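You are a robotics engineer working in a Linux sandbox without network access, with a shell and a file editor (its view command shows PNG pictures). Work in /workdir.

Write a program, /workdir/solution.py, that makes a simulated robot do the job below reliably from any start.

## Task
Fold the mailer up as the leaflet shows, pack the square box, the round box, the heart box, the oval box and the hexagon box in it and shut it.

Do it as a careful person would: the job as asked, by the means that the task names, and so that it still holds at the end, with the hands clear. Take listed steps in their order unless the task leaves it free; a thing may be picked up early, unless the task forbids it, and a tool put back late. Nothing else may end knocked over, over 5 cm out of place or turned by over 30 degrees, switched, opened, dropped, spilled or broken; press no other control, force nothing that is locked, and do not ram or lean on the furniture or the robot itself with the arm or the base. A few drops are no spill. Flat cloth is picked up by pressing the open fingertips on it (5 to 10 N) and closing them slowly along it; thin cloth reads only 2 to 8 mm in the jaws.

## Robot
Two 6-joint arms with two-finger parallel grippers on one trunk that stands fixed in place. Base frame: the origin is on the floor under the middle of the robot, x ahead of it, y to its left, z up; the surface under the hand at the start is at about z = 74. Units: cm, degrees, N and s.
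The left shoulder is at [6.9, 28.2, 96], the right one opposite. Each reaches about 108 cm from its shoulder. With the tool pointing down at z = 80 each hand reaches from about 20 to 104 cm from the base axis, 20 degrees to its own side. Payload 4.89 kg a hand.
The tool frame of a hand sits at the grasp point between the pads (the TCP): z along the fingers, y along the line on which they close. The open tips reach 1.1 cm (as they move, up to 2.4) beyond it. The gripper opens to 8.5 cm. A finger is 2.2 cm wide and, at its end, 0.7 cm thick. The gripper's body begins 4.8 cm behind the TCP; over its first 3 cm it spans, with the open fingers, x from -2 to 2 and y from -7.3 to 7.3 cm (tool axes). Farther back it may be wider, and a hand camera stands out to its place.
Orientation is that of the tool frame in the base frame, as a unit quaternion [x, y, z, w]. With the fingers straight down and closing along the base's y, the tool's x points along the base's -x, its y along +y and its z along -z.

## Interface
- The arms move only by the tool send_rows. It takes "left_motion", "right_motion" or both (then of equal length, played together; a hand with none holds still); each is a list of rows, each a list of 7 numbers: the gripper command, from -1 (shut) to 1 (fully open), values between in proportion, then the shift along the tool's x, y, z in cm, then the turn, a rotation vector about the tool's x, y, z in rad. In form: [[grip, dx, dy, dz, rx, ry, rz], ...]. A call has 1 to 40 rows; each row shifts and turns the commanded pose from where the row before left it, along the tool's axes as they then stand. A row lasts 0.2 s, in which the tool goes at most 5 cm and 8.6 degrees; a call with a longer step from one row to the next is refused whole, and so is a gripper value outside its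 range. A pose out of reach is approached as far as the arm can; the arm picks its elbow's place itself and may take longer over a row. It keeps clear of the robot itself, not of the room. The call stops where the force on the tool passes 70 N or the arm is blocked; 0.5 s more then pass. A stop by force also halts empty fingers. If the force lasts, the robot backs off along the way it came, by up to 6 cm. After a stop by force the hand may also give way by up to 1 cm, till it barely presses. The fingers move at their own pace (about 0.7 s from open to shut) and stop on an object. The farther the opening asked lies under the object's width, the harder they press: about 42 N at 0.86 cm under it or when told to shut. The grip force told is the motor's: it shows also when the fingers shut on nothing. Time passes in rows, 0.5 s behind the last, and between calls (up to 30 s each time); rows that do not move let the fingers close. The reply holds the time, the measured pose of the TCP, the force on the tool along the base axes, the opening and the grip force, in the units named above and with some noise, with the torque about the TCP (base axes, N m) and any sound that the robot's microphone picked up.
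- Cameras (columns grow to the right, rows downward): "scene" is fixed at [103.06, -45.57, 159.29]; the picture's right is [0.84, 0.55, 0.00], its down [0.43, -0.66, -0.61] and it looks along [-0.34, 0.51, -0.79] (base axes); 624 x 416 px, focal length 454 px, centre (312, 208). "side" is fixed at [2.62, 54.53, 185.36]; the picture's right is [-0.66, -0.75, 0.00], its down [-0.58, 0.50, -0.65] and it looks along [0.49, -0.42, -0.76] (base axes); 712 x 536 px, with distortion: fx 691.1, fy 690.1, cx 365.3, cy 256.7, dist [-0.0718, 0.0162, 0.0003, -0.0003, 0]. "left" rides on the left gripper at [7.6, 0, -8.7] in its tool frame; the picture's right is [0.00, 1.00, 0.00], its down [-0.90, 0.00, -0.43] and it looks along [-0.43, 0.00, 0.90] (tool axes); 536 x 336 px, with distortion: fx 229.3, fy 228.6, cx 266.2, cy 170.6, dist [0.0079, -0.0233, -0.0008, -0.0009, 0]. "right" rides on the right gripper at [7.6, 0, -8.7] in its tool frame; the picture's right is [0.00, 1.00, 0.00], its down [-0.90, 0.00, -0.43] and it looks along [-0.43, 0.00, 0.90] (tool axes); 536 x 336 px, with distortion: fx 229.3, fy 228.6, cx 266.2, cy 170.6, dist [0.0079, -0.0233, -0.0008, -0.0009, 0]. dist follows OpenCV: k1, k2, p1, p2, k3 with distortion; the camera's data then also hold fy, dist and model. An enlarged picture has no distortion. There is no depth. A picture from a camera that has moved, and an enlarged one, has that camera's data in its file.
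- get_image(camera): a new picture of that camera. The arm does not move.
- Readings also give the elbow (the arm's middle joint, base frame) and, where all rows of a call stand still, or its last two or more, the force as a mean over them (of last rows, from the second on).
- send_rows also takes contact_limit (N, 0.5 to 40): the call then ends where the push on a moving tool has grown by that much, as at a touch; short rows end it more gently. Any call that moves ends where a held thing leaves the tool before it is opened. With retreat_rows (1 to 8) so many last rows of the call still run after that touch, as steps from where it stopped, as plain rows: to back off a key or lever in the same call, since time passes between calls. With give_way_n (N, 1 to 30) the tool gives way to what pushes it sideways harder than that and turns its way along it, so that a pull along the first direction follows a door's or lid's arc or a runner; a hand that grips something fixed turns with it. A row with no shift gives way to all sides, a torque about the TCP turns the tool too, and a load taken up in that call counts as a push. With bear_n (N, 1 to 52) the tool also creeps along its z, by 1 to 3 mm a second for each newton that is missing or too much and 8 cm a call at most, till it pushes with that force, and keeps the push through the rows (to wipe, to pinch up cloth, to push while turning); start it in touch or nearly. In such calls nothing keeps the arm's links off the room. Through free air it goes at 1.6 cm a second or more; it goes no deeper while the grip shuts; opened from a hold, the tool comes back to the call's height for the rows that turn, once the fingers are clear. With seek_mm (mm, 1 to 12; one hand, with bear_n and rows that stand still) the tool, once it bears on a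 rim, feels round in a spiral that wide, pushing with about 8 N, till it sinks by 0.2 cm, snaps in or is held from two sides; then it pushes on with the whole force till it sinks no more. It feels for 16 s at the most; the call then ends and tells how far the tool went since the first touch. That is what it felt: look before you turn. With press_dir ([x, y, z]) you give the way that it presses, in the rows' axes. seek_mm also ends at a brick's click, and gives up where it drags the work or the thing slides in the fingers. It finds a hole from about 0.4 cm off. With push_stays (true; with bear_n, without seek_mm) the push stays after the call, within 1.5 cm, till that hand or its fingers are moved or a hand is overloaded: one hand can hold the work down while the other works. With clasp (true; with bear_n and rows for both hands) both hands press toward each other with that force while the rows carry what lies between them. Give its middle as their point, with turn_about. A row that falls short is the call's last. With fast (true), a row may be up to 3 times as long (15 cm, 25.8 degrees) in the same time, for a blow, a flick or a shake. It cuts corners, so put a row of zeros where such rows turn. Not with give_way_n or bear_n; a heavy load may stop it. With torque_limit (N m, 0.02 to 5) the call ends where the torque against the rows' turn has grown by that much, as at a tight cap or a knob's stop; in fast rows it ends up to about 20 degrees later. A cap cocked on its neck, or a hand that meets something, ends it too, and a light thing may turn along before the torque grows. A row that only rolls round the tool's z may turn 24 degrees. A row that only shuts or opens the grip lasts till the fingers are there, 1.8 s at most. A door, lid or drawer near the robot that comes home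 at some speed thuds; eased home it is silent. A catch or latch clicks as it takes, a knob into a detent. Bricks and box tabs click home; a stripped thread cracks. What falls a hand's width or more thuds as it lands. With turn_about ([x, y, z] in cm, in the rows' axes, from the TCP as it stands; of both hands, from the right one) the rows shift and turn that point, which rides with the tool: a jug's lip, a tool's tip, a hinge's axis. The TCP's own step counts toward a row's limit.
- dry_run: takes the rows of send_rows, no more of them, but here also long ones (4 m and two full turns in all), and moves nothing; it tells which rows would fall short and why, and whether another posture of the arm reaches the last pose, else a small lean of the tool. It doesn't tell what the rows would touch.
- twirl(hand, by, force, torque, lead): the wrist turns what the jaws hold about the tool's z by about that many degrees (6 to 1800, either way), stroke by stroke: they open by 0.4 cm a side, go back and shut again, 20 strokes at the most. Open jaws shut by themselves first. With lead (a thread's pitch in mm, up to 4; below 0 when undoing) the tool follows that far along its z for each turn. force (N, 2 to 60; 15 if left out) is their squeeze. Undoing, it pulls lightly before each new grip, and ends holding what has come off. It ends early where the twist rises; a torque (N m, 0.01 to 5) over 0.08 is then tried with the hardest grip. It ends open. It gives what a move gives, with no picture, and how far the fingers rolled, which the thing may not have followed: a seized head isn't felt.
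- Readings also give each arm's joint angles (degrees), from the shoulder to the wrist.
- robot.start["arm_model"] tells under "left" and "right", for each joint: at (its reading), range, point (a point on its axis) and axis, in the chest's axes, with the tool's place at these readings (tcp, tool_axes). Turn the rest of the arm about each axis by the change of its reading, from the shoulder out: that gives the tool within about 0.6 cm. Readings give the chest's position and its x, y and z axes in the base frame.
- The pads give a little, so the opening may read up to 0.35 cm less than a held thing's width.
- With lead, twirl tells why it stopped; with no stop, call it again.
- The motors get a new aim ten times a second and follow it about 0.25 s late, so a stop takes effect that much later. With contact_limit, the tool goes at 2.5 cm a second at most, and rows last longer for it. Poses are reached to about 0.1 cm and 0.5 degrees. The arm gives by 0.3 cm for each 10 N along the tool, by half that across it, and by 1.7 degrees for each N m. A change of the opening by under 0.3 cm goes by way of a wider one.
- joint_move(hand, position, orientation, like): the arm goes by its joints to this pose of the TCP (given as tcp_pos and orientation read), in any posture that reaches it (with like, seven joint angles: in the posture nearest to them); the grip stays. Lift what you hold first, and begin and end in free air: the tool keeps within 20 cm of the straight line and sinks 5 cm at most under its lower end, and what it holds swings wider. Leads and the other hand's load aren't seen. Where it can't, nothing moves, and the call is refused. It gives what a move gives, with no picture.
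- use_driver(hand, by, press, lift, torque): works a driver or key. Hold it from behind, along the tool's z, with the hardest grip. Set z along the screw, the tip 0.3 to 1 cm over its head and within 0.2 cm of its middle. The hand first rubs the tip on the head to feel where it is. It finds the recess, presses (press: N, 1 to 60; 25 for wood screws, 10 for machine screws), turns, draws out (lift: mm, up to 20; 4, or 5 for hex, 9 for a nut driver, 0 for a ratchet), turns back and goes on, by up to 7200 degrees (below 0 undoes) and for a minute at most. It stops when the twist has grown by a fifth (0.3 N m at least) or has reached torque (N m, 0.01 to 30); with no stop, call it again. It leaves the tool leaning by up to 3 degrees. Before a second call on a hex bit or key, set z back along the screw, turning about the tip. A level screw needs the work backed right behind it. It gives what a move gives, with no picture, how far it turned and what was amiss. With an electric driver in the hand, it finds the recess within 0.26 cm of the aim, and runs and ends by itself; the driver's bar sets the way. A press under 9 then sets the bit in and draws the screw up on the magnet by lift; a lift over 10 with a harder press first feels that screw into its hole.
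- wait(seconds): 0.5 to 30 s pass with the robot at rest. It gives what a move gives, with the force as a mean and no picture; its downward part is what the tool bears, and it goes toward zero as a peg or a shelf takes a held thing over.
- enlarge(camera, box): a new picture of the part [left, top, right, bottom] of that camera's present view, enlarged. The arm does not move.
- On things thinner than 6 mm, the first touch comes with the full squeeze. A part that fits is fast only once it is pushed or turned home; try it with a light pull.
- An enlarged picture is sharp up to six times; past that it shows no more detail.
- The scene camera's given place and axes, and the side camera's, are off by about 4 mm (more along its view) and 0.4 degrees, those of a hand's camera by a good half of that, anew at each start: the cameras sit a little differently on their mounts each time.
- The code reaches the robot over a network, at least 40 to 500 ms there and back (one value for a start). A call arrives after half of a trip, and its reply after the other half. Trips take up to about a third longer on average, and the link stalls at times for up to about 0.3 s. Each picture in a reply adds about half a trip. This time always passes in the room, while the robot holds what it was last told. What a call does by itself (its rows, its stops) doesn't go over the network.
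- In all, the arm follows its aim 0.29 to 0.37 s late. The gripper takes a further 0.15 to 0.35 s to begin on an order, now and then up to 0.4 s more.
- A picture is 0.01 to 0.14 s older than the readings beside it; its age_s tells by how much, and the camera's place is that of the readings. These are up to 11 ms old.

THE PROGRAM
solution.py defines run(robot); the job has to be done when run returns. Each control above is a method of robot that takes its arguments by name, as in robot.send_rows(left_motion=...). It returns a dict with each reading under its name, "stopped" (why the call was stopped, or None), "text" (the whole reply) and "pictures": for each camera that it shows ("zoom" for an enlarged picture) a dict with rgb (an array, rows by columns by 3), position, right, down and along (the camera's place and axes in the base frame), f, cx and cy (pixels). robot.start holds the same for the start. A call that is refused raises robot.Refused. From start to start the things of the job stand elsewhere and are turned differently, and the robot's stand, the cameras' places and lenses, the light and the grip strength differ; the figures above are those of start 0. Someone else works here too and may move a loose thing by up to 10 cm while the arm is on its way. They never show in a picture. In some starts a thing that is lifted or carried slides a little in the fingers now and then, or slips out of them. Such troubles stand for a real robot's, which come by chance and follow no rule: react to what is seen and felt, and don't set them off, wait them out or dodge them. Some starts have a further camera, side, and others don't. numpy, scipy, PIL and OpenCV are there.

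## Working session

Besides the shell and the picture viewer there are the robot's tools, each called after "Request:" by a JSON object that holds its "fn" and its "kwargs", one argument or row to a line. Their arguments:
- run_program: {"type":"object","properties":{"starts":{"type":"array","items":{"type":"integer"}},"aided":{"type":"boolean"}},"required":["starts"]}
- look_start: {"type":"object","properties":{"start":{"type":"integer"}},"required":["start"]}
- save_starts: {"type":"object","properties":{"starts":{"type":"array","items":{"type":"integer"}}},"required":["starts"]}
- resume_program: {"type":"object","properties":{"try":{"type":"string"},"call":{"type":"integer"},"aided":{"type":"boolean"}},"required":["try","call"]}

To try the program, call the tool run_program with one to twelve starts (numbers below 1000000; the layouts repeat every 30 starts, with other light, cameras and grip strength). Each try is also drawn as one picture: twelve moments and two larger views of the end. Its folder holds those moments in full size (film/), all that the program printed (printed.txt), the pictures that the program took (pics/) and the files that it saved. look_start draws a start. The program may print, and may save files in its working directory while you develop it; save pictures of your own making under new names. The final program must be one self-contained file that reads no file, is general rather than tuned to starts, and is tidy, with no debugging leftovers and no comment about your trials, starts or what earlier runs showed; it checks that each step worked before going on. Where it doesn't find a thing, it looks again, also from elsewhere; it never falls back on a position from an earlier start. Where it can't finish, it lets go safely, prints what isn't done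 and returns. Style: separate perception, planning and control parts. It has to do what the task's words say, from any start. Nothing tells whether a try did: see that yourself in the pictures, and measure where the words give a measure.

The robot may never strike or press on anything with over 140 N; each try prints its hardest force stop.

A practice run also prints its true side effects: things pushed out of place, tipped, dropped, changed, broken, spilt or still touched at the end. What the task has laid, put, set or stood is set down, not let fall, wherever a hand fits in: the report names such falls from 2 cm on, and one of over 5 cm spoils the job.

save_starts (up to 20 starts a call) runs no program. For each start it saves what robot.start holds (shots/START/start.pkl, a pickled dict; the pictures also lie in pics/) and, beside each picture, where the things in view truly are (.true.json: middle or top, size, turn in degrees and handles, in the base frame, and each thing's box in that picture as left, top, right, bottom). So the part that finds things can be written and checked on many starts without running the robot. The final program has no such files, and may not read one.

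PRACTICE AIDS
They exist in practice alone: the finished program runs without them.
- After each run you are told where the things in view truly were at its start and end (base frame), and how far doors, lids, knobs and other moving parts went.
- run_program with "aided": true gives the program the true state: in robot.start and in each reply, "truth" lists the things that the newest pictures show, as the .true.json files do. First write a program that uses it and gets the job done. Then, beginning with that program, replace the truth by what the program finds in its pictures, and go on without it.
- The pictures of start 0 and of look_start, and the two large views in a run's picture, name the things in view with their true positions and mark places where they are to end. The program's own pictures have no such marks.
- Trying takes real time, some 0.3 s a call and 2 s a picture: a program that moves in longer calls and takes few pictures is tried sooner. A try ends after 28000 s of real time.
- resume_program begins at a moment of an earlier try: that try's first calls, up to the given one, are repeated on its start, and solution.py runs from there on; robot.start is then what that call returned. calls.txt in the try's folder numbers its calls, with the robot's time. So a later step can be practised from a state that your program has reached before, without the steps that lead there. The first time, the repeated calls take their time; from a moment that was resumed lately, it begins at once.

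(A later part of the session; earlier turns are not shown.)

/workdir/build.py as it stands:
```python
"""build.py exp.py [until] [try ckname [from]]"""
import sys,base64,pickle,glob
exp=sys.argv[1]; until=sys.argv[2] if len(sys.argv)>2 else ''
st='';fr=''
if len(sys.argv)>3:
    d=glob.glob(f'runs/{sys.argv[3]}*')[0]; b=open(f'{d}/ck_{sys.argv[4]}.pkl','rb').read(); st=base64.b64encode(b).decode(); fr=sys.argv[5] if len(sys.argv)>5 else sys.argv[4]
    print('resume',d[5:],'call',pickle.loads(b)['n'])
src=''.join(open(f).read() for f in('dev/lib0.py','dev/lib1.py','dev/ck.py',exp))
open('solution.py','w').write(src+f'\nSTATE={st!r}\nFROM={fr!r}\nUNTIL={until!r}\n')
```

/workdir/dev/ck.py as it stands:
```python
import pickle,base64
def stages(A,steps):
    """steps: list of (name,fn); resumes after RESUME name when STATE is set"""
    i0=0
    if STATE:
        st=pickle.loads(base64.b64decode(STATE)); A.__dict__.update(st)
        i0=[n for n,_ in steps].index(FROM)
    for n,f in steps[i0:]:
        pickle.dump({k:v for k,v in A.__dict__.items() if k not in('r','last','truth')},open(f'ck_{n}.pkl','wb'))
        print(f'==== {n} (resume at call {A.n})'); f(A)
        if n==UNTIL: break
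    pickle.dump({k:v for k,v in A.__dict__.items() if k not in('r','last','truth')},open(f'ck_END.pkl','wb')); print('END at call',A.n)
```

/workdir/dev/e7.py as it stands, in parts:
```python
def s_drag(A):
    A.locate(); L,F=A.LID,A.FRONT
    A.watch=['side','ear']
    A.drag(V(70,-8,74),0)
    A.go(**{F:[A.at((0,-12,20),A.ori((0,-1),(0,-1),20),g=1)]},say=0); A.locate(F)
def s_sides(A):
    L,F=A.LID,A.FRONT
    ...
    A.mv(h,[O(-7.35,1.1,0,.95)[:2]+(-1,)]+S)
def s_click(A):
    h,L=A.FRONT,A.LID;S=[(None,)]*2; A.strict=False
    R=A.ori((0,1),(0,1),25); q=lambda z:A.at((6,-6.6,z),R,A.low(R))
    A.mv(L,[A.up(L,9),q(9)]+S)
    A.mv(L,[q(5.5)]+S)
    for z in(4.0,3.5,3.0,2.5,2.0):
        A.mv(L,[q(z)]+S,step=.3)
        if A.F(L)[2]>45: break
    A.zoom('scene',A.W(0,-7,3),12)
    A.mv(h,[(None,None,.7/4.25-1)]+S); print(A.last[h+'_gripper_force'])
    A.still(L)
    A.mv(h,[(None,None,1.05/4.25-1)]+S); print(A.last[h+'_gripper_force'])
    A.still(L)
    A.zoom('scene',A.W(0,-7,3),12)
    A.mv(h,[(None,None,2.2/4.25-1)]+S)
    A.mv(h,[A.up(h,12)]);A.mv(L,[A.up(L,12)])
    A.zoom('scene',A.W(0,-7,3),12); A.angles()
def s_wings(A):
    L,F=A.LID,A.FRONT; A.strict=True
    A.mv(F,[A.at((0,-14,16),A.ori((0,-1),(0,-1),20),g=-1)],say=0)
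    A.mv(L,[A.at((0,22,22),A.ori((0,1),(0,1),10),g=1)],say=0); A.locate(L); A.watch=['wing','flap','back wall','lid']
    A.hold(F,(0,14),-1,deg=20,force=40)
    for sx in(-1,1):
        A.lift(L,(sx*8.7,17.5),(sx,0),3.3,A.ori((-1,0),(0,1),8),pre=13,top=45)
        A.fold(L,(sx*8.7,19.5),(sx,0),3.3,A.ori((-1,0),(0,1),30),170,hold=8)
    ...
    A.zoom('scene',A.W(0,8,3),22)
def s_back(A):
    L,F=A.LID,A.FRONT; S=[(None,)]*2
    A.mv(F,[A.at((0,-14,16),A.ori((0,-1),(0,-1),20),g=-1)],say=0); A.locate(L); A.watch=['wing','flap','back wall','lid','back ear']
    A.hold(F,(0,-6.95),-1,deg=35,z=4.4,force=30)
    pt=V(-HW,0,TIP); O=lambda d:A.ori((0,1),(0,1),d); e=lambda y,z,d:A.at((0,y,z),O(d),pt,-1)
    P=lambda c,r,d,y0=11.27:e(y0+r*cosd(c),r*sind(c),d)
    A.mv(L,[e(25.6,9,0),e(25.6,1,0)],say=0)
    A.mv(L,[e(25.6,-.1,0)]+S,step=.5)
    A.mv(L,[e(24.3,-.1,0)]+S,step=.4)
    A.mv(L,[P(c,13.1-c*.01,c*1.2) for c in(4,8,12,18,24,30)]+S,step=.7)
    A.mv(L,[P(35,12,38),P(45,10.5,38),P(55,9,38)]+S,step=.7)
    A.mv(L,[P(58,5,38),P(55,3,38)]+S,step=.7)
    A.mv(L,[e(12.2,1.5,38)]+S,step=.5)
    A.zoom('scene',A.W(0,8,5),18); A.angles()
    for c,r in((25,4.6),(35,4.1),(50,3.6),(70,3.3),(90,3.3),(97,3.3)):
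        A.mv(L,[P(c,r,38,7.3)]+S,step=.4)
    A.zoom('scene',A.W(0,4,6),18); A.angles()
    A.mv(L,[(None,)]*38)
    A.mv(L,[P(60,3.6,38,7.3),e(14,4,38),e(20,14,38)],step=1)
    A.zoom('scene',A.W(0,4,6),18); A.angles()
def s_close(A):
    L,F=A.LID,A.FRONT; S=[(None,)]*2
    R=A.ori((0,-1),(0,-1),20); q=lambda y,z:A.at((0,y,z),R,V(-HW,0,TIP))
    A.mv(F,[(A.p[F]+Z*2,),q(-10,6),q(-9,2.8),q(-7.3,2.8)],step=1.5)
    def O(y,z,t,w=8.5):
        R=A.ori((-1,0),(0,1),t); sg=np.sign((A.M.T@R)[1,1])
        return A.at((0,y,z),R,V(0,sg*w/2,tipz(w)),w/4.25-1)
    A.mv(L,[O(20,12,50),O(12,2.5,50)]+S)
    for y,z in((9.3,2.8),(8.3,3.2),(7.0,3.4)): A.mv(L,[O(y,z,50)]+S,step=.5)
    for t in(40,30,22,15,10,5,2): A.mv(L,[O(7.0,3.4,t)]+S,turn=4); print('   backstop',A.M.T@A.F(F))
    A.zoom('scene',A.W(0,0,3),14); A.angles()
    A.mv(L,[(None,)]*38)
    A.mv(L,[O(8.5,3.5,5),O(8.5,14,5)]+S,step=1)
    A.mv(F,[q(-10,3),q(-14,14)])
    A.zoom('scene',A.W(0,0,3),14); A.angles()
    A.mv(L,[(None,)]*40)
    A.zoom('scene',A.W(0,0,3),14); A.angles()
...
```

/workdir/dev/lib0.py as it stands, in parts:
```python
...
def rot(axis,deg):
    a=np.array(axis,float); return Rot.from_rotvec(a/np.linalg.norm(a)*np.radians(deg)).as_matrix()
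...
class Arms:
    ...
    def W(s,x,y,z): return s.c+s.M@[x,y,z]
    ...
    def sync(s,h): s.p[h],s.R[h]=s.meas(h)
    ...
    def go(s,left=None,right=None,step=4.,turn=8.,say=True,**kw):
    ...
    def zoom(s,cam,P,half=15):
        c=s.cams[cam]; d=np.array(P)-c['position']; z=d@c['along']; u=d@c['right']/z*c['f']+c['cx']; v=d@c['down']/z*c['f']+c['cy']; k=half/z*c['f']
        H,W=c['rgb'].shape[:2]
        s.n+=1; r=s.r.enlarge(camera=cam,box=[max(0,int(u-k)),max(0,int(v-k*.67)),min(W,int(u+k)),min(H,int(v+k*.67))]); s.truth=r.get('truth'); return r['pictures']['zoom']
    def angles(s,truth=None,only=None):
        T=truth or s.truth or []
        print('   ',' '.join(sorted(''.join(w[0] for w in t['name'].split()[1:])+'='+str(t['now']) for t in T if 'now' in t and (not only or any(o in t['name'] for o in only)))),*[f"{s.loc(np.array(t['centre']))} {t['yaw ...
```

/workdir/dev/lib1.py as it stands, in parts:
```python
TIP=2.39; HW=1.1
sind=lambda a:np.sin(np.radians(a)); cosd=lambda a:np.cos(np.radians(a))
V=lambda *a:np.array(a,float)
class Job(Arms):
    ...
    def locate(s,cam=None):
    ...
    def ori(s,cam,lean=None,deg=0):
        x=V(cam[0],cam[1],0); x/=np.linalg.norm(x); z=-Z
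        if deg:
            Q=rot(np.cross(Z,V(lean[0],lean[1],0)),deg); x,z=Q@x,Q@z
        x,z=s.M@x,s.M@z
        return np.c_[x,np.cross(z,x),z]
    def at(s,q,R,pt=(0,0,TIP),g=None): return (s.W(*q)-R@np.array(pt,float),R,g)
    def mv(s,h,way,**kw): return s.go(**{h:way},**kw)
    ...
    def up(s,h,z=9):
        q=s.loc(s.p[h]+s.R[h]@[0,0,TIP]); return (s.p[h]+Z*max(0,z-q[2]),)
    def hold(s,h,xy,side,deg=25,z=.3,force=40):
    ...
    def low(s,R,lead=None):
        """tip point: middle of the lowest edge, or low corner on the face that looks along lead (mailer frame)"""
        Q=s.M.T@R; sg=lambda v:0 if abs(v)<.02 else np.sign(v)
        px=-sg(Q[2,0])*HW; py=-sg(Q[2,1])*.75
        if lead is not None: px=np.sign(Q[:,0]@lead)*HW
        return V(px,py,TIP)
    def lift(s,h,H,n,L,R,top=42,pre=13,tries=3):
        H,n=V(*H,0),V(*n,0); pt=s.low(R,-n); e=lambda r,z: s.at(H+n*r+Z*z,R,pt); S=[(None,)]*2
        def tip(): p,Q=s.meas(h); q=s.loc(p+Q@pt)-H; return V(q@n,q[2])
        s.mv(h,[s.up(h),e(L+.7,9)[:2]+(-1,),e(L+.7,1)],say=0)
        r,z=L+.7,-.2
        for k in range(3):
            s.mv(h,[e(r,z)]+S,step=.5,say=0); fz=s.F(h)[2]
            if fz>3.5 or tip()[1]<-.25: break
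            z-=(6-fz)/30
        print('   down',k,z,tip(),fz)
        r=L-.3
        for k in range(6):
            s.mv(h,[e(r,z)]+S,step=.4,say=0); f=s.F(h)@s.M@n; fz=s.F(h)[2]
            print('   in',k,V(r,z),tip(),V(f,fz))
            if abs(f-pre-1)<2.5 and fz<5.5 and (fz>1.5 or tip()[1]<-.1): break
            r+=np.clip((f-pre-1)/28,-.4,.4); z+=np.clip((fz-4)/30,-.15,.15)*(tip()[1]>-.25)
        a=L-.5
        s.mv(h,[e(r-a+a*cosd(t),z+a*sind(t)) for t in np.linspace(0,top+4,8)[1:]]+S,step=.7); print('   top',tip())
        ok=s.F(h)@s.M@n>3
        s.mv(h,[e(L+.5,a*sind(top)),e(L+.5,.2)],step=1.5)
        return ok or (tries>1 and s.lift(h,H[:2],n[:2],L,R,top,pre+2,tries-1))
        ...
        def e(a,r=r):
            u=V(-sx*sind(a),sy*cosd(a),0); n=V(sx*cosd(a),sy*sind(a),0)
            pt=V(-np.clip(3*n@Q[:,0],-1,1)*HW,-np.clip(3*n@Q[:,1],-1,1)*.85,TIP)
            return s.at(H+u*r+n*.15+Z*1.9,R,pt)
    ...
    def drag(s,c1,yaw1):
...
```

Request:
{"fn": "resume_program", "kwargs": {
  "try": "027_start5",
  "call": 119,
  "aided": true
}}

```text
start 5: the program ran to its end; ended at 517 s after 99 calls; force stops 0; side effects: none; picture: runs/030_start5/film.png
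truly, at the start (base frame, cm): mailer middle [73.7, -2.5, 74.1], turned 0.0 degrees; square box middle [66.2, -36.5, 75.5], turned -59.0 degrees; mailer inside top [73.7, -2.3, 74.3], turned 0.0 degrees; round box middle [92.2, 17.1, 75.5], turned 73.0 degrees; heart box middle [89.2, -29.6, 75.3], turned 21.0 degrees; oval box middle [83.8, 35.6, 75.4], turned -90.0 degrees; hexagon box middle [74.8, -29.4, 75.5], turned 115.0 degrees; mailer left lid wing middle [63.5, 15.7, 74.1], turned to 0.0 degrees (shut 90.0, open 0.0); mailer lid flap middle [73.7, 23.7, 74.1], turned to 0.0 degrees (shut 90.0, open 0.0); mailer lid middle [73.7, 15.5, 74.1], turned to 0.0 degrees (shut 90.0, open 0.0); mailer left back ear middle [62.5, 6.7, 74.1], turned to 0.0 degrees (shut 90.0, open 0.0); mailer inner wall middle [73.7, -16.4, 74.1], turned to 0.0 degrees (shut 90.0, open 0.0); mailer wall top middle [73.7, -14.1, 74.1], turned to -0.0 degrees (shut 90.0, open 0.0); mailer back wall middle [73.7, 6.8, 74.1], turned to -0.0 degrees (shut 90.0, open 0.0); mailer front wall middle [73.7, -11.7, 74.1], turned to -0.0 degrees (shut 90.0, open 0.0); mailer left front ear middle [62.5, -11.8, 74.1], turned to -0.0 degrees (shut 90.0, open 0.0)
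truly, at the end (base frame, cm): mailer middle [71.4, -7.0, 74.2], turned -1.0 degrees; square box middle [66.2, -36.5, 75.5], turned -59.0 degrees; mailer inside top [71.4, -6.8, 74.3], turned -1.0 degrees; round box middle [92.2, 17.1, 75.5], turned 73.0 degrees; heart box middle [89.2, -29.6, 75.3], turned 21.0 degrees; oval box middle [83.8, 35.6, 75.4], turned -90.0 degrees; hexagon box middle [74.8, -29.4, 75.5], turned 115.0 degrees; mailer wall top middle [71.4, -13.9, 78.2], turned to 92.8 degrees (shut 90.0, open 0.0); mailer left back ear middle [64.6, 0.2, 76.3], turned to 81.2 degrees (shut 90.0, open 0.0); mailer right back ear middle [78.4, 0.2, 76.3], turned to 79.1 degrees (shut 90.0, open 0.0); mailer back wall middle [71.5, 2.2, 74.2], turned to -1.6 degrees (shut 90.0, open 0.0); mailer front wall middle [71.4, -14.2, 76.2], turned to 89.3 degrees (shut 90.0, open 0.0); mailer inner wall middle [71.4, -13.5, 76.2], turned to 86.2 degrees (shut 90.0, open 0.0); mailer left side middle [62.3, -6.9, 76.3], turned to 89.6 degrees (shut 90.0, open 0.0); mailer right side middle [80.6, -7.1, 76.3], turned to 89.6 degrees (shut 90.0, open 0.0); mailer lid middle [71.6, 10.6, 76.3], turned to 20.4 degrees (shut 90.0, open 0.0)
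truly, parts that move: mailer left lid wing turns from 90 (shut) to 0 (open) degrees: 0 at the start, 0 to 164.4 on the way, 98 at the end; mailer lid flap turns from 90 (shut) to 0 (open) degrees: 0 at the start, 0 to 172 on the way, 102.9 at the end; mailer lid turns from 90 (shut) to 0 (open) degrees: 0 at the start, 0 to 53.9 on the way, 20.4 at the end; mailer left back ear turns from 90 (shut) to 0 (open) degrees: 0 at the start, 0 to 81.6 on the way, 81.2 at the end; mailer inner wall turns from 90 (shut) to 0 (open) degrees: 0 at the start, 0 to 86.2 on the way, 86.2 at the end; mailer wall top turns from 90 (shut) to 0 (open) degrees: -0 at the start, -0 to 93.3 on the way, 92.8 at the end; mailer back wall turns from 90 (shut) to 0 (open) degrees: -0 at the start, -1.6 to 11.5 on the way, -1.6 at the end; mailer front wall turns from 90 (shut) to 0 (open) degrees: -0 at the start, -0 to 90.8 on the way, 89.3 at the end
2] -1.0 0
[203] t=480.0 l p=[0.06 6.51 7.16] err=[ 0.06  0.1  -0.01] re=0.2 F=[ 0.  -0.2 -0.6] o=8.54 
    bw=-1.6 l=20.4 lbe=81.2 rbe=79.1 [0.1 0.1 0.2] -1.0 0
[204] t=481.8 l p=[0.03 5.19 7.43] err=[0.03 0.08 0.06] re=0.2 F=[-0.29 -1.1  -1.  ] o=8.54 
    bw=-1.6 l=20.4 lbe=81.2 rbe=79.1 [0.1 0.1 0.2] -1.0 0
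[205] t=483.6 l p=[0.13 4.49 7.08] err=[0.13 0.04 0.1 ] re=0.4 F=[0.3 0.  0.1] o=8.54 
    bw=-1.6 l=20.4 lbe=81.2 rbe=79.1 [0.1 0.1 0.2] -1.0 0
   backstop [ 1.01 -0.59 -0.2 ]
[206] t=485.4 l p=[0.07 3.81 6.49] err=[ 0.07 -0.06  0.01] re=0.2 F=[0.4 0.4 0.7] o=8.54 
    bw=-1.6 l=20.4 lbe=81.2 rbe=79.1 [0.1 0.1 0.2] -1.0 0
   backstop [ 0.31 -0.7   0.1 ]
[207] t=487.0 l p=[0.04 3.59 6.02] err=[0.04 0.12 0.  ] re=0.3 F=[-0.2 -0.3  0. ] o=8.54 
    bw=-1.6 l=20.4 lbe=81.2 rbe=79.1 [0.1 0.1 0.2] -1.0 0
   backstop [-0.8   0.19 -0.3 ]
[208] t=488.6 l p=[0.07 3.26 5.63] err=[0.07 0.08 0.06] re=0.4 F=[-0.81  0.49  0.8 ] o=8.54 
    bw=-1.6 l=20.4 lbe=81.2 rbe=79.1 [0.1 0.1 0.2] -1.0 0
   backstop [ 0.  -0.1 -0.1]
[209] t=490.2 l p=[0.15 3.06 5.27] err=[0.15 0.06 0.04] re=0.4 F=[0.1 0.2 0.5] o=8.54 
    bw=-1.6 l=20.4 lbe=81.2 rbe=79.1 [0.1 0.1 0.2] -1.0 0
   backstop [ 0.49  0.91 -0.4 ]
[210] t=491.9 l p=[0.12 2.92 4.94] err=[0.12 0.06 0.07] re=0.2 F=[-0.01  0.9   0.8 ] o=8.54 
    bw=-1.6 l=20.4 lbe=81.2 rbe=79.1 [0.1 0.1 0.2] -1.0 0
   backstop [ 0.1  0.4 -0.6]
[211] t=493.3 l p=[0.04 2.79 4.75] err=[ 0.04 -0.    0.1 ] re=0.2 F=[-0.01  1.    1.  ] o=8.54 
    bw=-1.6 l=20.4 lbe=81.2 rbe=79.1 [0.1 0.1 0.2] -1.0 0
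   backstop [-0.7  -0.41 -0.7 ]
    bw=-1.6 fw=89.3 iw=86.2 l=20.4 lbe=81.2 ls=89.6 rbe=79.1 rs=89.6 wt=92.8 [0.1 0.1 0.2] -1.0 0
[213] t=501.9 l p=[0.05 2.8  4.75] err=[0.05 0.01 0.1 ] re=0.2 F=[ 0.29  0.5  -0.1 ] o=8.54 
    bw=-1.6 l=20.4 lbe=81.2 rbe=79.1 [0.1 0.1 0.2] -1.0 0
[214] t=505.8 l p=[ 0.11  4.53 15.51] err=[0.11 0.17 0.04] re=0.3 F=[ 0.6   0.21 -0.2 ] o=8.54 
    bw=-1.6 l=20.4 lbe=81.2 rbe=79.1 [0.1 0.1 0.2] -1.0 0
[215] t=507.4 r p=[ -0.05 -15.83  15.92] err=[-0.05  0.02  0.05] re=0.5 F=[-0.01  0.5   0.9 ] o=0.0 
    bw=-1.6 l=20.4 lbe=81.2 rbe=79.1 [0.1 0.1 0.2] -1.0 0
    bw=-1.6 fw=89.3 iw=86.2 l=20.4 lbe=81.2 ls=89.6 rbe=79.1 rs=89.6 wt=92.8 [0.1 0.1 0.2] -1.0 0
[217] t=516.4 l p=[ 0.12  4.51 15.48] err=[0.12 0.15 0.01] re=0.3 F=[-0.81  0.89  0.  ] o=8.54 
    bw=-1.6 l=20.4 lbe=81.2 rbe=79.1 [0.1 0.1 0.2] -1.0 0
    bw=-1.6 fw=89.3 iw=86.2 l=20.4 lbe=81.2 ls=89.6 rbe=79.1 rs=89.6 wt=92.8 [0.1 0.1 0.2] -1.0 0
END at call 218
```

```bash
cd /workdir; cat runs/030*/printed.txt | cut -c1-200; ls runs/030*/pics/*.png
```

```text
==== wings (resume at call 119)
located [71.3 -7.  74. ] -1.2801395596049332
hold 3 [-2.01  0.56 36.3 ] [-0.36 15.14  0.6 ]
   down 1 -0.3833333333333333 [ 4.04 -0.4 ] -0.4
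   in 0 [ 3.   -0.38] [ 3.98 -0.4 ] [22.36  5.2 ]
   in 1 [ 3.3  -0.38] [ 3.97 -0.39] [17.53  5.2 ]
   in 2 [ 3.42 -0.38] [ 3.97 -0.39] [17.23  4.7 ]
   in 3 [ 3.54 -0.38] [ 3.97 -0.4 ] [12.64  5.  ]
[135] t=313.6 l p=[-12.33  17.31   4.07] err=[ 0.05  0.22 -0.13] re=0.2 F=[ 0.21 -0.3  -0.3 ] o=0.0 
    bw=-0.1 l=0.2 lf=0.2 llw=0.4 rlw=0.4 [0.1 0.  0.2] -1.0 0
   top [2.53 1.6 ]
[136] t=315.0 l p=[-13.63  17.26   2.57] err=[-0.03  0.17 -0.1 ] re=0.2 F=[ 0.3  -0.09 -0.5 ] o=0.0 
    bw=-0.1 l=0.2 lf=0.2 llw=0.4 rlw=0.4 [0.1 0.  0.2] -1.0 0
   down 0 -0.2 [ 3.96 -0.09] 8.8
   in 0 [ 3.  -0.2] [ 3.3  -0.09] [11.56 10.6 ]
   in 1 [ 2.84 -0.05] [ 3.3  -0.08] [13.47  7.3 ]
   in 2 [2.75 0.06] [ 3.29 -0.08] [17.74  6.2 ]
   in 3 [2.81 0.13] [ 3.29 -0.08] [14.21  2.8 ]
[143] t=327.5 l p=[-12.13  17.27   4.7 ] err=[-0.48  0.18 -0.02] re=1.0 F=[-15.07   3.16   8.  ] o=0.0 
    bw=-0.2 l=0.2 lf=0.2 llw=43.9 rlw=0.4 [0.1 0.  0.2] -1.0 0
   top [2.37 2.21]
[144] t=329.1 l p=[-13.61  17.25   2.64] err=[-0.01  0.16 -0.03] re=0.2 F=[ 0.21 -0.5  -0.1 ] o=0.0 
    bw=-0.2 l=0.2 lf=0.2 llw=18.3 rlw=0.4 [0.1 0.  0.2] -1.0 0
[146] t=336.5 l p=[-7.19 20.25  3.25] err=[-0.03  0.21  0.07] re=0.4 F=[-2.7   0.04  3.3 ] o=0.0 
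    bw=-0.2 l=0.2 lf=0.2 llw=163.7 rlw=0.4 [0.1 0.  0.2] -1.0 0
[147] t=344.7 l p=[-7.17 20.25  3.23] err=[-0.01  0.21  0.05] re=0.3 F=[-2.3   0.05  2.1 ] o=0.0 
    bw=-0.2 l=0.2 lf=0.2 llw=164.4 rlw=0.4 [0.1 0.  0.2] -1.0 0
[148] t=347.1 l p=[-11.98  20.19   7.57] err=[ 0.1   0.14 -0.17] re=0.2 F=[-0.2  0.1  0.3] o=0.0 
    bw=-0.2 l=0.2 lf=0.2 llw=98.1 rlw=0.4 [0.1 0.  0.2] -1.0 0
   down 0 -0.2 [ 4.04 -0.07] 4.9
   in 0 [ 3.  -0.2] [ 3.33 -0.06] [6.53 3.4 ]
   in 1 [ 2.73 -0.22] [ 3.31 -0.06] [14.03  1.7 ]
[153] t=357.6 l p=[12.08 17.35  4.74] err=[0.51 0.26 0.38] re=1.0 F=[14.3   0.22  6.9 ] o=0.0 
    bw=-0.2 l=0.3 lf=0.2 llw=98.1 rlw=44.4 [0.1 0.  0.2] -1.0 0
   top [2.32 2.25]
[154] t=359.2 l p=[13.69 17.22  2.63] err=[ 0.09  0.13 -0.04] re=0.0 F=[ 0.6  -0.09 -0.1 ] o=0.0 
    bw=-0.2 l=0.3 lf=0.2 llw=98.1 rlw=18.5 [0.1 0.  0.2] -1.0 0
[156] t=366.6 l p=[ 7.26 20.23  3.37] err=[0.1  0.18 0.19] re=0.5 F=[-0.99 -0.42  3.4 ] o=0.0 
    bw=-0.2 l=0.2 lf=0.2 llw=98.1 rlw=159.9 [0.1 0.  0.2] -1.0 0
[157] t=374.9 l p=[ 7.27 20.24  3.34] err=[0.11 0.19 0.16] re=0.5 F=[-0.18 -1.    3.5 ] o=0.0 
    bw=-0.2 l=0.2 lf=0.2 llw=98.1 rlw=160.8 [0.1 0.  0.2] -1.0 0
[158] t=377.3 l p=[12.14 20.19  7.59] err=[ 0.06  0.14 -0.15] re=0.3 F=[ 0.82 -0.68 -0.1 ] o=0.0 
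    bw=-0.2 l=0.2 lf=0.2 llw=98.1 rlw=95.8 [0.1 0.  0.2] -1.0 0
==== flap (resume at call 158)
   down 0 -0.2 [4.27 0.06] 9.7
   in 0 [ 3.  -0.2] [3.38 0.04] [5.1 6.4]
   in 1 [ 2.6  -0.12] [3.27 0.07] [9.69 5.1 ]
   in 2 [ 2.34 -0.08] [3.25 0.06] [18.99  6.  ]
   in 3 [ 2.41 -0.02] [3.25 0.06] [16.56  5.7 ]
   in 4 [2.39 0.04] [3.25 0.06] [16.17  3.1 ]
[166] t=393.1 l p=[ 0.19 27.68  5.01] err=[0.19 0.6  0.41] re=0.5 F=[-3.01 13.84 10.2 ] o=0.0 
    bw=-0.2 l=0.2 lf=52.7 llw=98.1 rlw=95.8 [0.1 0.  0.2] -1.0 0
   top [1.94 2.65]
[167] t=394.9 l p=[ 0.06 29.77  2.49] err=[ 0.06  0.21 -0.06] re=0.2 F=[-0.1 -0.1  0.7] o=0.0 
    bw=-0.2 l=0.2 lf=23.4 llw=98.1 rlw=95.8 [0.1 0.  0.2] -1.0 0
[169] t=401.5 l p=[ 0.11 23.32  2.95] err=[0.11 0.19 0.1 ] re=0.3 F=[0.18 1.   2.4 ] o=0.0 
    bw=-0.2 l=0.2 lf=171.8 llw=98.1 rlw=95.8 [0.1 0.  0.2] -1.0 0
[170] t=409.7 l p=[ 0.11 23.32  2.94] err=[0.11 0.19 0.09] re=0.3 F=[ 0.61 -0.39  3.2 ] o=0.0 
    bw=-0.2 l=0.2 lf=172.0 llw=98.0 rlw=95.8 [0.1 0.  0.2] -1.0 0
[171] t=412.1 l p=[ 0.14 28.26  7.52] err=[ 0.14  0.18 -0.11] re=0.3 F=[-0.11  0.5  -0.1 ] o=0.0 
    bw=-0.2 l=0.2 lf=102.9 llw=98.0 rlw=95.8 [0.1 0.  0.2] -1.0 0
    fw=89.3 iw=86.0 lf=102.9 lfe=89.5 ls=89.6 rfe=89.5 rlw=95.8 rs=89.6 wt=93.0 [ 0.  -0.1  0.2] -1.0 0
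==== back (resume at call 175)
located [71.3 -7.1 74. ] -0.640149669523538
hold 2 [-2.82  1.57 26.3 ] [-0.12 -5.98  4.94]
[183] t=429.0 l p=[ 0.02 26.92  2.38] err=[0.02 0.22 0.09] re=0.2 F=[-2.52  1.47  7.3 ] o=0.0 
    l=0.0 lf=102.9 llw=98.0 rlw=95.8 [0.  0.  0.2] -1.0 1
[184] t=431.0 l p=[ 0.16 25.76  2.39] err=[0.16 0.36 0.1 ] re=0.2 F=[-0.45  4.9   6.1 ] o=0.0 
    l=0.0 lf=102.9 llw=98.0 rlw=95.8 [0.  0.  0.2] -1.0 0
[185] t=434.6 l p=[ 0.11 25.18  7.76] err=[0.11 0.53 0.07] re=0.4 F=[-0.7   8.79  2.8 ] o=0.0 
    l=17.8 lf=102.9 llw=98.0 rlw=95.8 [ 0.  -0.1  0.1] -1.0 0
[186] t=437.9 l p=[ 0.13 19.2   8.84] err=[0.13 0.43 0.26] re=0.1 F=[-2.08  7.18  5.4 ] o=0.0 
    l=53.4 lf=102.9 llw=98.0 rlw=95.8 [ 0.  -0.1  0.1] -1.0 0
[187] t=440.9 l p=[ 0.14 15.45  3.52] err=[ 0.14  0.12 -0.14] re=0.3 F=[0.48 1.91 0.1 ] o=0.0 
    bw=8.1 l=45.0 lf=103.0 llw=98.0 rbe=79.3 rlw=95.8 [ 0.1 -0.2  0.2] -1.0 0
[188] t=442.7 l p=[ 0.15 14.88  2.8 ] err=[0.15 0.34 0.09] re=0.5 F=[0.15 4.1  2.8 ] o=0.0 
    bw=2.2 l=52.8 lf=128.1 llw=98.0 rbe=79.3 rlw=95.8 [ 0.1 -0.2  0.1] -1.0 0
    bw=2.2 fw=89.9 iw=86.0 l=52.8 lf=128.1 llw=98.0 rbe=79.3 rlw=95.8 wt=93.0 [ 0.1 -0.2  0.1] -1.0 0
[190] t=444.7 l p=[ 0.11 14.47  3.15] err=[ 0.11  0.66 -0.  ] re=0.2 F=[ 0.66 12.51  2.5 ] o=0.0 
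    bw=3.7 l=53.9 lf=130.3 llw=98.0 rbe=79.3 rlw=95.8 [ 0.1 -0.2  0.1] -1.0 0
[191] t=446.5 l p=[ 0.2  13.86  3.56] err=[0.2  0.87 0.  ] re=0.8 F=[-0.72 19.59  3.  ] o=0.0 
    bw=11.5 l=46.9 lf=137.4 llw=98.0 rbe=79.3 rlw=95.8 [ 0.11 -0.6   0.1 ] -1.0 0
[192] t=449.4 l p=[ 0.14 12.11  3.89] err=[ 0.14  0.16 -0.07] re=0.2 F=[-0.51  0.79  0.  ] o=0.0 
    bw=1.3 l=31.8 lf=138.1 llw=98.0 rlw=95.8 [ 0.35 -4.7   1.3 ] 0.0 9
[193] t=451.4 l p=[ 0.07 10.94  4.28] err=[ 0.07  0.17 -0.03] re=0.4 F=[ 0.3 -0.4  0. ] o=0.0 
    bw=1.8 l=31.0 lf=137.3 rlw=95.8 [ 0.16 -5.8   1.4 ] 0.0 10
[194] t=453.2 l p=[0.   9.77 4.57] err=[0.   0.13 0.06] re=0.2 F=[-0.2  0.3 -0.2] o=0.0 
    bw=1.8 l=30.8 lbe=81.2 lf=136.8 [ 0.08 -6.9   1.5 ] 0.0 11
[195] t=454.8 l p=[0.02 9.35 4.55] err=[0.02 0.11 0.07] re=0.2 F=[-0.21  0.5  -0.5 ] o=0.0 
    bw=1.8 l=30.8 lbe=81.2 lf=136.6 [ 0.08 -7.3   1.5 ] 0.0 11
    bw=1.8 fw=89.3 iw=86.1 l=30.8 lbe=81.2 lf=136.6 ls=89.6 rs=89.6 wt=92.9 [ 0.08 -7.3   1.5 ] 0.0 11
[197] t=463.5 l p=[0.02 9.35 4.55] err=[0.02 0.11 0.07] re=0.2 F=[ 0.1 -0.2 -0.8] o=0.0 
    bw=1.8 l=30.8 lbe=81.2 lf=136.6 [ 0.08 -7.3   1.5 ] 0.0 11
[198] t=468.3 l p=[ 0.08 22.41 15.21] err=[0.08 0.07 0.  ] re=0.2 F=[-0.3 -0.2  0.3] o=0.0 
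    l=20.3 lbe=81.2 lf=103.0 [ 0.11 -1.3   0.2 ] 0.0 0
    fw=89.3 iw=86.2 l=20.3 lbe=81.2 lf=103.0 ls=89.6 rlw=95.7 rs=89.6 wt=92.8 [ 0.11 -1.3   0.2 ] 0.0 0
==== close (resume at call 199)
[200] t=471.3 r p=[-0.17 -9.13  4.68] err=[-0.17  0.02  0.01] re=0.5 F=[ 0.8   0.11 -0.2 ] o=0.0 
    l=20.4 lf=102.9 llw=98.0 rlw=95.7 [0.1 0.1 0.2] -1.0 0
[201] t=475.8 l p=[ 0.17 10.18  6.4 ] err=[ 0.17  0.07 -0.07] re=0.2 F=[ 0.91 -0.89 -0.1 ] o=8.54 
    bw=-1.6 l=20.4 lbe=81.2 llw=98.0 rbe=79.1 rlw=95.7 [0.1 0.1 0.2] -1.0 0
[202] t=478.2 l p=[0.12 7.42 6.79] err=[0.12 0.01 0.02] re=0.2 F=[0.3 0.3 0.7] o=8.54 
    bw=-1.6 l=20.4 lbe=81.2 rbe=79.1 [0.1 0.1 0.2] -1.0 0
[203] t=480.0 l p=[0.06 6.51 7.16] err=[ 0.06  0.1  -0.01] re=0.2 F=[ 0.  -0.2 -0.6] o=8.54 
    bw=-1.6 l=20.4 lbe=81.2 rbe=79.1 [0.1 0.1 0.2] -1.0 0
[204] t=481.8 l p=[0.03 5.19 7.43] err=[0.03 0.08 0.06] re=0.2 F=[-0.29 -1.1  -1.  ] o=8.54 
    bw=-1.6 l=20.4 lbe=81.2 rbe=79.1 [0.1 0.1 0.2] -1.0 0
[205] t=483.6 l p=[0.13 4.49 7.08] err=[0.13 0.04 0.1 ] re=0.4 F=[0.3 0.  0.1] o=8.54 
    bw=-1.6 l=20.4 lbe=81.2 rbe=79.1 [0.1 0.1 0.2] -1.0 0
   backstop [ 1.01 -0.59 -0.2 ]
[206] t=485.4 l p=[0.07 3.81 6.49] err=[ 0.07 -0.06  0.01] re=0.2 F=[0.4 0.4 0.7] o=8.54 
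    bw=-1.6 l=20.4 lbe=81.2 rbe=79.1 [0.1 0.1 0.2] -1.0 0
   backstop [ 0.31 -0.7   0.1 ]
[207] t=487.0 l p=[0.04 3.59 6.02] err=[0.04 0.12 0.  ] re=0.3 F=[-0.2 -0.3  0. ] o=8.54 
    bw=-1.6 l=20.4 lbe=81.2 rbe=79.1 [0.1 0.1 0.2] -1.0 0
   backstop [-0.8   0.19 -0.3 ]
[208] t=488.6 l p=[0.07 3.26 5.63] err=[0.07 0.08 0.06] re=0.4 F=[-0.81  0.49  0.8 ] o=8.54 
    bw=-1.6 l=20.4 lbe=81.2 rbe=79.1 [0.1 0.1 0.2] -1.0 0
   backstop [ 0.  -0.1 -0.1]
[209] t=490.2 l p=[0.15 3.06 5.27] err=[0.15 0.06 0.04] re=0.4 F=[0.1 0.2 0.5] o=8.54 
    bw=-1.6 l=20.4 lbe=81.2 rbe=79.1 [0.1 0.1 0.2] -1.0 0
   backstop [ 0.49  0.91 -0.4 ]
[210] t=491.9 l p=[0.12 2.92 4.94] err=[0.12 0.06 0.07] re=0.2 F=[-0.01  0.9   0.8 ] o=8.54 
    bw=-1.6 l=20.4 lbe=81.2 rbe=79.1 [0.1 0.1 0.2] -1.0 0
   backstop [ 0.1  0.4 -0.6]
[211] t=493.3 l p=[0.04 2.79 4.75] err=[ 0.04 -0.    0.1 ] re=0.2 F=[-0.01  1.    1.  ] o=8.54 
    bw=-1.6 l=20.4 lbe=81.2 rbe=79.1 [0.1 0.1 0.2] -1.0 0
   backstop [-0.7  -0.41 -0.7 ]
    bw=-1.6 fw=89.3 iw=86.2 l=20.4 lbe=81.2 ls=89.6 rbe=79.1 rs=89.6 wt=92.8 [0.1 0.1 0.2] -1.0 0
[213] t=501.9 l p=[0.05 2.8  4.75] err=[0.05 0.01 0.1 ] re=0.2 F=[ 0.29  0.5  -0.1 ] o=8.54 
    bw=-1.6 l=20.4 lbe=81.2 rbe=79.1 [0.1 0.1 0.2] -1.0 0
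[214] t=505.8 l p=[ 0.11  4.53 15.51] err=[0.11 0.17 0.04] re=0.3 F=[ 0.6   0.21 -0.2 ] o=8.54 
    bw=-1.6 l=20.4 lbe=81.2 rbe=79.1 [0.1 0.1 0.2] -1.0 0
[215] t=507.4 r p=[ -0.05 -15.83  15.92] err=[-0.05  0.02  0.05] re=0.5 F=[-0.01  0.5   0.9 ] o=0.0 
    bw=-1.6 l=20.4 lbe=81.2 rbe=79.1 [0.1 0.1 0.2] -1.0 0
    bw=-1.6 fw=89.3 iw=86.2 l=20.4 lbe=81.2 ls=89.6 rbe=79.1 rs=89.6 wt=92.8 [0.1 0.1 0.2] -1.0 0
[217] t=516.4 l p=[ 0.12  4.51 15.48] err=[0.12 0.15 0.01] re=0.3 F=[-0.81  0.89  0.  ] o=8.54 
    bw=-1.6 l=20.4 lbe=81.2 rbe=79.1 [0.1 0.1 0.2] -1.0 0
    bw=-1.6 fw=89.3 iw=86.2 l=20.4 lbe=81.2 ls=89.6 rbe=79.1 rs=89.6 wt=92.8 [0.1 0.1 0.2] -1.0 0
END at call 218
runs/030_start5/pics/156_zoom.png
runs/030_start5/pics/159_left.png
runs/030_start5/pics/218_left.png
runs/030_start5/pics/219_zoom.png
runs/030_start5/pics/221_left.png
runs/030_start5/pics/234_zoom.png
runs/030_start5/pics/241_zoom.png
runs/030_start5/pics/245_zoom.png
runs/030_start5/pics/259_zoom.png
runs/030_start5/pics/263_zoom.png
runs/030_start5/pics/265_zoom.png
```

```bash
cd /workdir; python3 - <<'E'
s=open('dev/e7.py').read()
i=s.index('def s_back'); j=s.index('def s_close')
s=s[:i]+'''def s_back(A):
    L,F=A.LID,A.FRONT; S=[(None,)]*2
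    A.mv(F,[A.at((0,-14,16),A.ori((0,-1),(0,-1),20),g=-1)],say=0); A.locate(L); A.watch=['left lid wing','flap','back wall','lid']
    A.hold(F,(1,3.5),-1,deg=30,force=40)
    def O(t,o=0): return A.M@rot(X,-t)@rot(Y,-o)@A.M.T@A.ori((0,-1))
    pt=V(0,0,TIP-1.0); e=lambda y,z,t,o,g=None:A.at((-8.55,y,z),O(t,o),pt,g)
    A.mv(L,[A.at((-8.5,20,16),A.ori((-1,0)),g=2.5/4.25-1),e(17,10,20,0),e(14.9,2.3,20,0)],say=0)
    A.mv(L,[(None,None,-1)])
    P=lambda c,r:e(7.15+r*cosd(c),.15+r*sind(c),20-(c-16)*.6,min(12,(c-16)*.3))
    for c in(30,45,60,75,90,98): A.mv(L,[P(c-7,8.2),P(c,8.2)]+S,step=.7)
    A.zoom('scene',A.W(0,8,5),18); A.angles()
    A.mv(L,[(None,)]*30)
    A.mv(L,[P(c,8.1) for c in(90,80,70,60)]+S,step=1)
    A.mv(L,[(None,None,2.5/4.25-1)]); A.sync(L)
    A.mv(L,[(A.p[L]+A.M@V(0,-3,5),),(A.p[L]+A.M@V(0,-3,14),)])
    A.zoom('scene',A.W(0,8,5),18); A.angles()
'''+s[j:]
open('dev/e7.py','w').write(s)
E
python3 build.py dev/e7.py back 030 back
```

```text
resume 030_start5 call 175
```

Request:
{"fn": "resume_program", "kwargs": {
  "try": "030_start5",
  "call": 175,
  "aided": true
}}

```text
start 5: the program ran to its end; ended at 461 s after 20 calls; force stops 0; side effects: mailer is still touched; picture: runs/031_start5/film.png
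truly, at the start (base frame, cm): mailer middle [73.7, -2.5, 74.1], turned 0.0 degrees; square box middle [66.2, -36.5, 75.5], turned -59.0 degrees; mailer inside top [73.7, -2.3, 74.3], turned 0.0 degrees; round box middle [92.2, 17.1, 75.5], turned 73.0 degrees; heart box middle [89.2, -29.6, 75.3], turned 21.0 degrees; oval box middle [83.8, 35.6, 75.4], turned -90.0 degrees; hexagon box middle [74.8, -29.4, 75.5], turned 115.0 degrees; mailer left lid wing middle [63.5, 15.7, 74.1], turned to 0.0 degrees (shut 90.0, open 0.0); mailer lid flap middle [73.7, 23.7, 74.1], turned to 0.0 degrees (shut 90.0, open 0.0); mailer lid middle [73.7, 15.5, 74.1], turned to 0.0 degrees (shut 90.0, open 0.0); mailer left back ear middle [62.5, 6.7, 74.1], turned to 0.0 degrees (shut 90.0, open 0.0); mailer inner wall middle [73.7, -16.4, 74.1], turned to 0.0 degrees (shut 90.0, open 0.0); mailer wall top middle [73.7, -14.1, 74.1], turned to -0.0 degrees (shut 90.0, open 0.0); mailer back wall middle [73.7, 6.8, 74.1], turned to -0.0 degrees (shut 90.0, open 0.0); mailer front wall middle [73.7, -11.7, 74.1], turned to -0.0 degrees (shut 90.0, open 0.0); mailer left front ear middle [62.5, -11.8, 74.1], turned to -0.0 degrees (shut 90.0, open 0.0)
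truly, at the end (base frame, cm): mailer middle [71.3, -7.1, 74.1], turned -1.0 degrees; square box middle [66.2, -36.5, 75.5], turned -59.0 degrees; mailer inside top [71.3, -6.9, 74.3], turned -1.0 degrees; round box middle [92.2, 17.1, 75.5], turned 73.0 degrees; heart box middle [89.2, -29.6, 75.3], turned 21.0 degrees; oval box middle [83.8, 35.6, 75.4], turned -90.0 degrees; hexagon box middle [74.8, -29.4, 75.5], turned 115.0 degrees; mailer back wall middle [71.5, 2.1, 74.1], turned to 0.2 degrees (shut 90.0, open 0.0); mailer right back ear middle [78.3, 0.0, 76.2], turned to 79.3 degrees (shut 90.0, open 0.0); mailer left back ear middle [64.6, 0.2, 76.2], turned to 81.4 degrees (shut 90.0, open 0.0); mailer right side middle [80.4, -7.3, 76.2], turned to 89.6 degrees (shut 90.0, open 0.0); mailer inner wall middle [71.1, -13.6, 76.2], turned to 86.1 degrees (shut 90.0, open 0.0); mailer wall top middle [71.1, -13.9, 78.2], turned to 92.9 degrees (shut 90.0, open 0.0); mailer front wall middle [71.1, -14.3, 76.2], turned to 89.3 degrees (shut 90.0, open 0.0); mailer left side middle [62.1, -6.9, 76.2], turned to 89.6 degrees (shut 90.0, open 0.0); mailer lid middle [71.7, 10.8, 74.2], turned to -0.1 degrees (shut 90.0, open 0.0)
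truly, parts that move: mailer left lid wing turns from 90 (shut) to 0 (open) degrees: 0 at the start, 0 to 0.7 on the way, 0.7 at the end; mailer lid flap turns from 90 (shut) to 0 (open) degrees: 0 at the start, -0.1 to 171.6 on the way, 102.7 at the end; mailer lid turns from 90 (shut) to 0 (open) degrees: 0 at the start, -0.1 to 0.2 on the way, -0.1 at the end; mailer left back ear turns from 90 (shut) to 0 (open) degrees: 0 at the start, 0 to 81.6 on the way, 81.4 at the end; mailer inner wall turns from 90 (shut) to 0 (open) degrees: 0 at the start, 0 to 86.1 on the way, 86.1 at the end; mailer wall top turns from 90 (shut) to 0 (open) degrees: -0 at the start, -0 to 93.3 on the way, 92.9 at the end; mailer back wall turns from 90 (shut) to 0 (open) degrees: -0 at the start, -0.2 to 0.2 on the way, 0.2 at the end; mailer front wall turns from 90 (shut) to 0 (open) degrees: -0 at the start, -0 to 89.3 on the way, 89.3 at the end
==== back (resume at call 175)
located [71.2 -7.1 74. ] -1.2801395596048906
hold 2 [-3.35  2.13 34.5 ] [0.77 4.45 0.76]
[183] t=434.5 l p=[-8.77 15.52  3.55] err=[-0.22  0.14 -0.06] re=0.2 F=[-0.01  0.3   0.1 ] o=0.03 
    bw=0.2 l=-0.0 llw=0.7 [0.  0.  0.1] -1.0 0
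[184] t=437.4 l p=[-8.57 14.64  5.43] err=[ 0.08  0.11 -0.18] re=0.4 F=[0.59 0.51 0.2 ] o=0.03 
    bw=0.2 llw=0.7 [0.  0.  0.1] -1.0 0
[185] t=439.4 l p=[-8.66 13.17  7.23] err=[ 0.1   0.16 -0.09] re=0.6 F=[-0.99 -0.42 -0.2 ] o=0.03 
    bw=0.2 llw=0.7 [0.  0.  0.1] -1.0 0
[186] t=441.4 l p=[-8.72 11.21  8.57] err=[ 0.12  0.11 -0.03] re=0.4 F=[ 0.21 -0.4   0.9 ] o=0.03 
    bw=0.2 llw=0.7 [0.  0.  0.1] -1.0 0
[187] t=443.4 l p=[-8.82  9.01  9.23] err=[ 0.02  0.09 -0.15] re=0.2 F=[ 0.9   0.22 -0.7 ] o=0.03 
    bw=0.2 llw=0.7 [0.  0.  0.1] -1.0 0
[188] t=445.4 l p=[-8.84  6.8   9.46] err=[-0.01  0.22 -0.13] re=0.3 F=[ 0.32 -0.89 -0.2 ] o=0.03 
    bw=0.2 llw=0.7 [0.  0.  0.1] -1.0 0
[189] t=447.2 l p=[-8.84  5.48  9.38] err=[-0.01  0.14 -0.08] re=0.4 F=[0.08 0.8  0.4 ] o=0.03 
    bw=0.2 l=-0.1 [0.  0.  0.1] -1.0 0
    bw=0.2 fw=89.3 iw=86.1 l=-0.1 lbe=81.4 ls=89.6 rbe=79.3 rs=89.6 wt=92.9 [0.  0.  0.1] -1.0 0
[191] t=454.3 l p=[-8.84  5.49  9.38] err=[-0.01  0.15 -0.08] re=0.4 F=[-0.5  -0.21 -0.1 ] o=0.03 
    bw=0.2 l=-0.1 [0.  0.  0.1] -1.0 0
[192] t=457.1 l p=[-8.8  11.27  8.38] err=[ 0.04  0.22 -0.14] re=0.3 F=[ 0.22 -0.7   0.4 ] o=0.03 
    bw=0.2 llw=0.7 [0.1 0.  0.1] -1.0 0
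[193] t=458.5 l p=[-8.76 11.21  8.43] err=[ 0.08  0.16 -0.09] re=0.3 F=[ 0.48  0.91 -0.4 ] o=2.46 
    bw=0.2 llw=0.7 [0.1 0.  0.1] -1.0 0
[194] t=460.3 l p=[-8.71  8.16 22.49] err=[ 0.05 -0.05  0.06] re=0.1 F=[-0.02  0.7  -1.1 ] o=2.46 
    bw=0.2 l=-0.1 [0.1 0.  0.1] -1.0 0
    bw=0.2 fw=89.3 iw=86.1 l=-0.1 lbe=81.4 ls=89.6 rbe=79.3 rs=89.6 wt=92.9 [0.1 0.  0.1] -1.0 0
END at call 195
```

```bash
cd /workdir; python3 - <<'E'
s=open('dev/e7.py').read()
s=s.replace("""    A.drag(V(70,-8,74),0)
    A.go(**{F:[A.at((0,-12,20),A.ori((0,-1),(0,-1),20),g=1)]},say=0); A.locate(F)
""","""    for k in range(3):
        A.drag(A.c+(V(68.1,-9,74)-A.c)*1.2,0)
        A.go(**{F:[A.at((0,-12,20),A.ori((0,-1),(0,-1),20),g=1)]},say=0); A.locate(F)
        if abs(A.c[0]-68.1)<.5: break
""")
i=s.index('def s_click'); j=s.index('def s_wings')
s=s[:i]+'''def s_click(A):
    h,L=A.FRONT,A.LID;S=[(None,)]*2; A.strict=False
    R=A.ori((0,1),(0,1),25); q=lambda z:A.at((6,-6.6,z),R,A.low(R))
    A.mv(L,[A.up(L,9),q(9)]+S)
    A.mv(L,[q(5.5)]+S)
    for z in(3.0,2.5,2.0):
        A.mv(L,[q(z)]+S,step=.5)
        if A.F(L)[2]>42: break
    A.mv(h,[(None,None,.7/4.25-1)]+S)
    A.mv(h,[(None,None,2.2/4.25-1)]+S)
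    A.mv(h,[A.up(h,12)]);A.mv(L,[A.up(L,12)])
    A.zoom('scene',A.W(0,-7,3),12); A.angles()
'''+s[j:]
open('dev/e7.py','w').write(s)
s=open('dev/ck.py').read()
s=s.replace("        print(f'==== {n} (resume at call {A.n})'); f(A)\n","""        print(f'==== {n} (resume at call {A.n})')
        if n in LOUD: f(A)
        else:
            with open(f'log_{n}.txt','w') as o, contextlib.redirect_stdout(o): f(A)
            print(''.join(open(f'log_{n}.txt').readlines()[-1:]),end='')
""").replace("import pickle,base64","import pickle,base64,contextlib")
open('dev/ck.py','w').write(s)
E
echo "LOUD=['back']" >> dev/e7.py; python3 build.py dev/e7.py back
```

```text
(no output)
```

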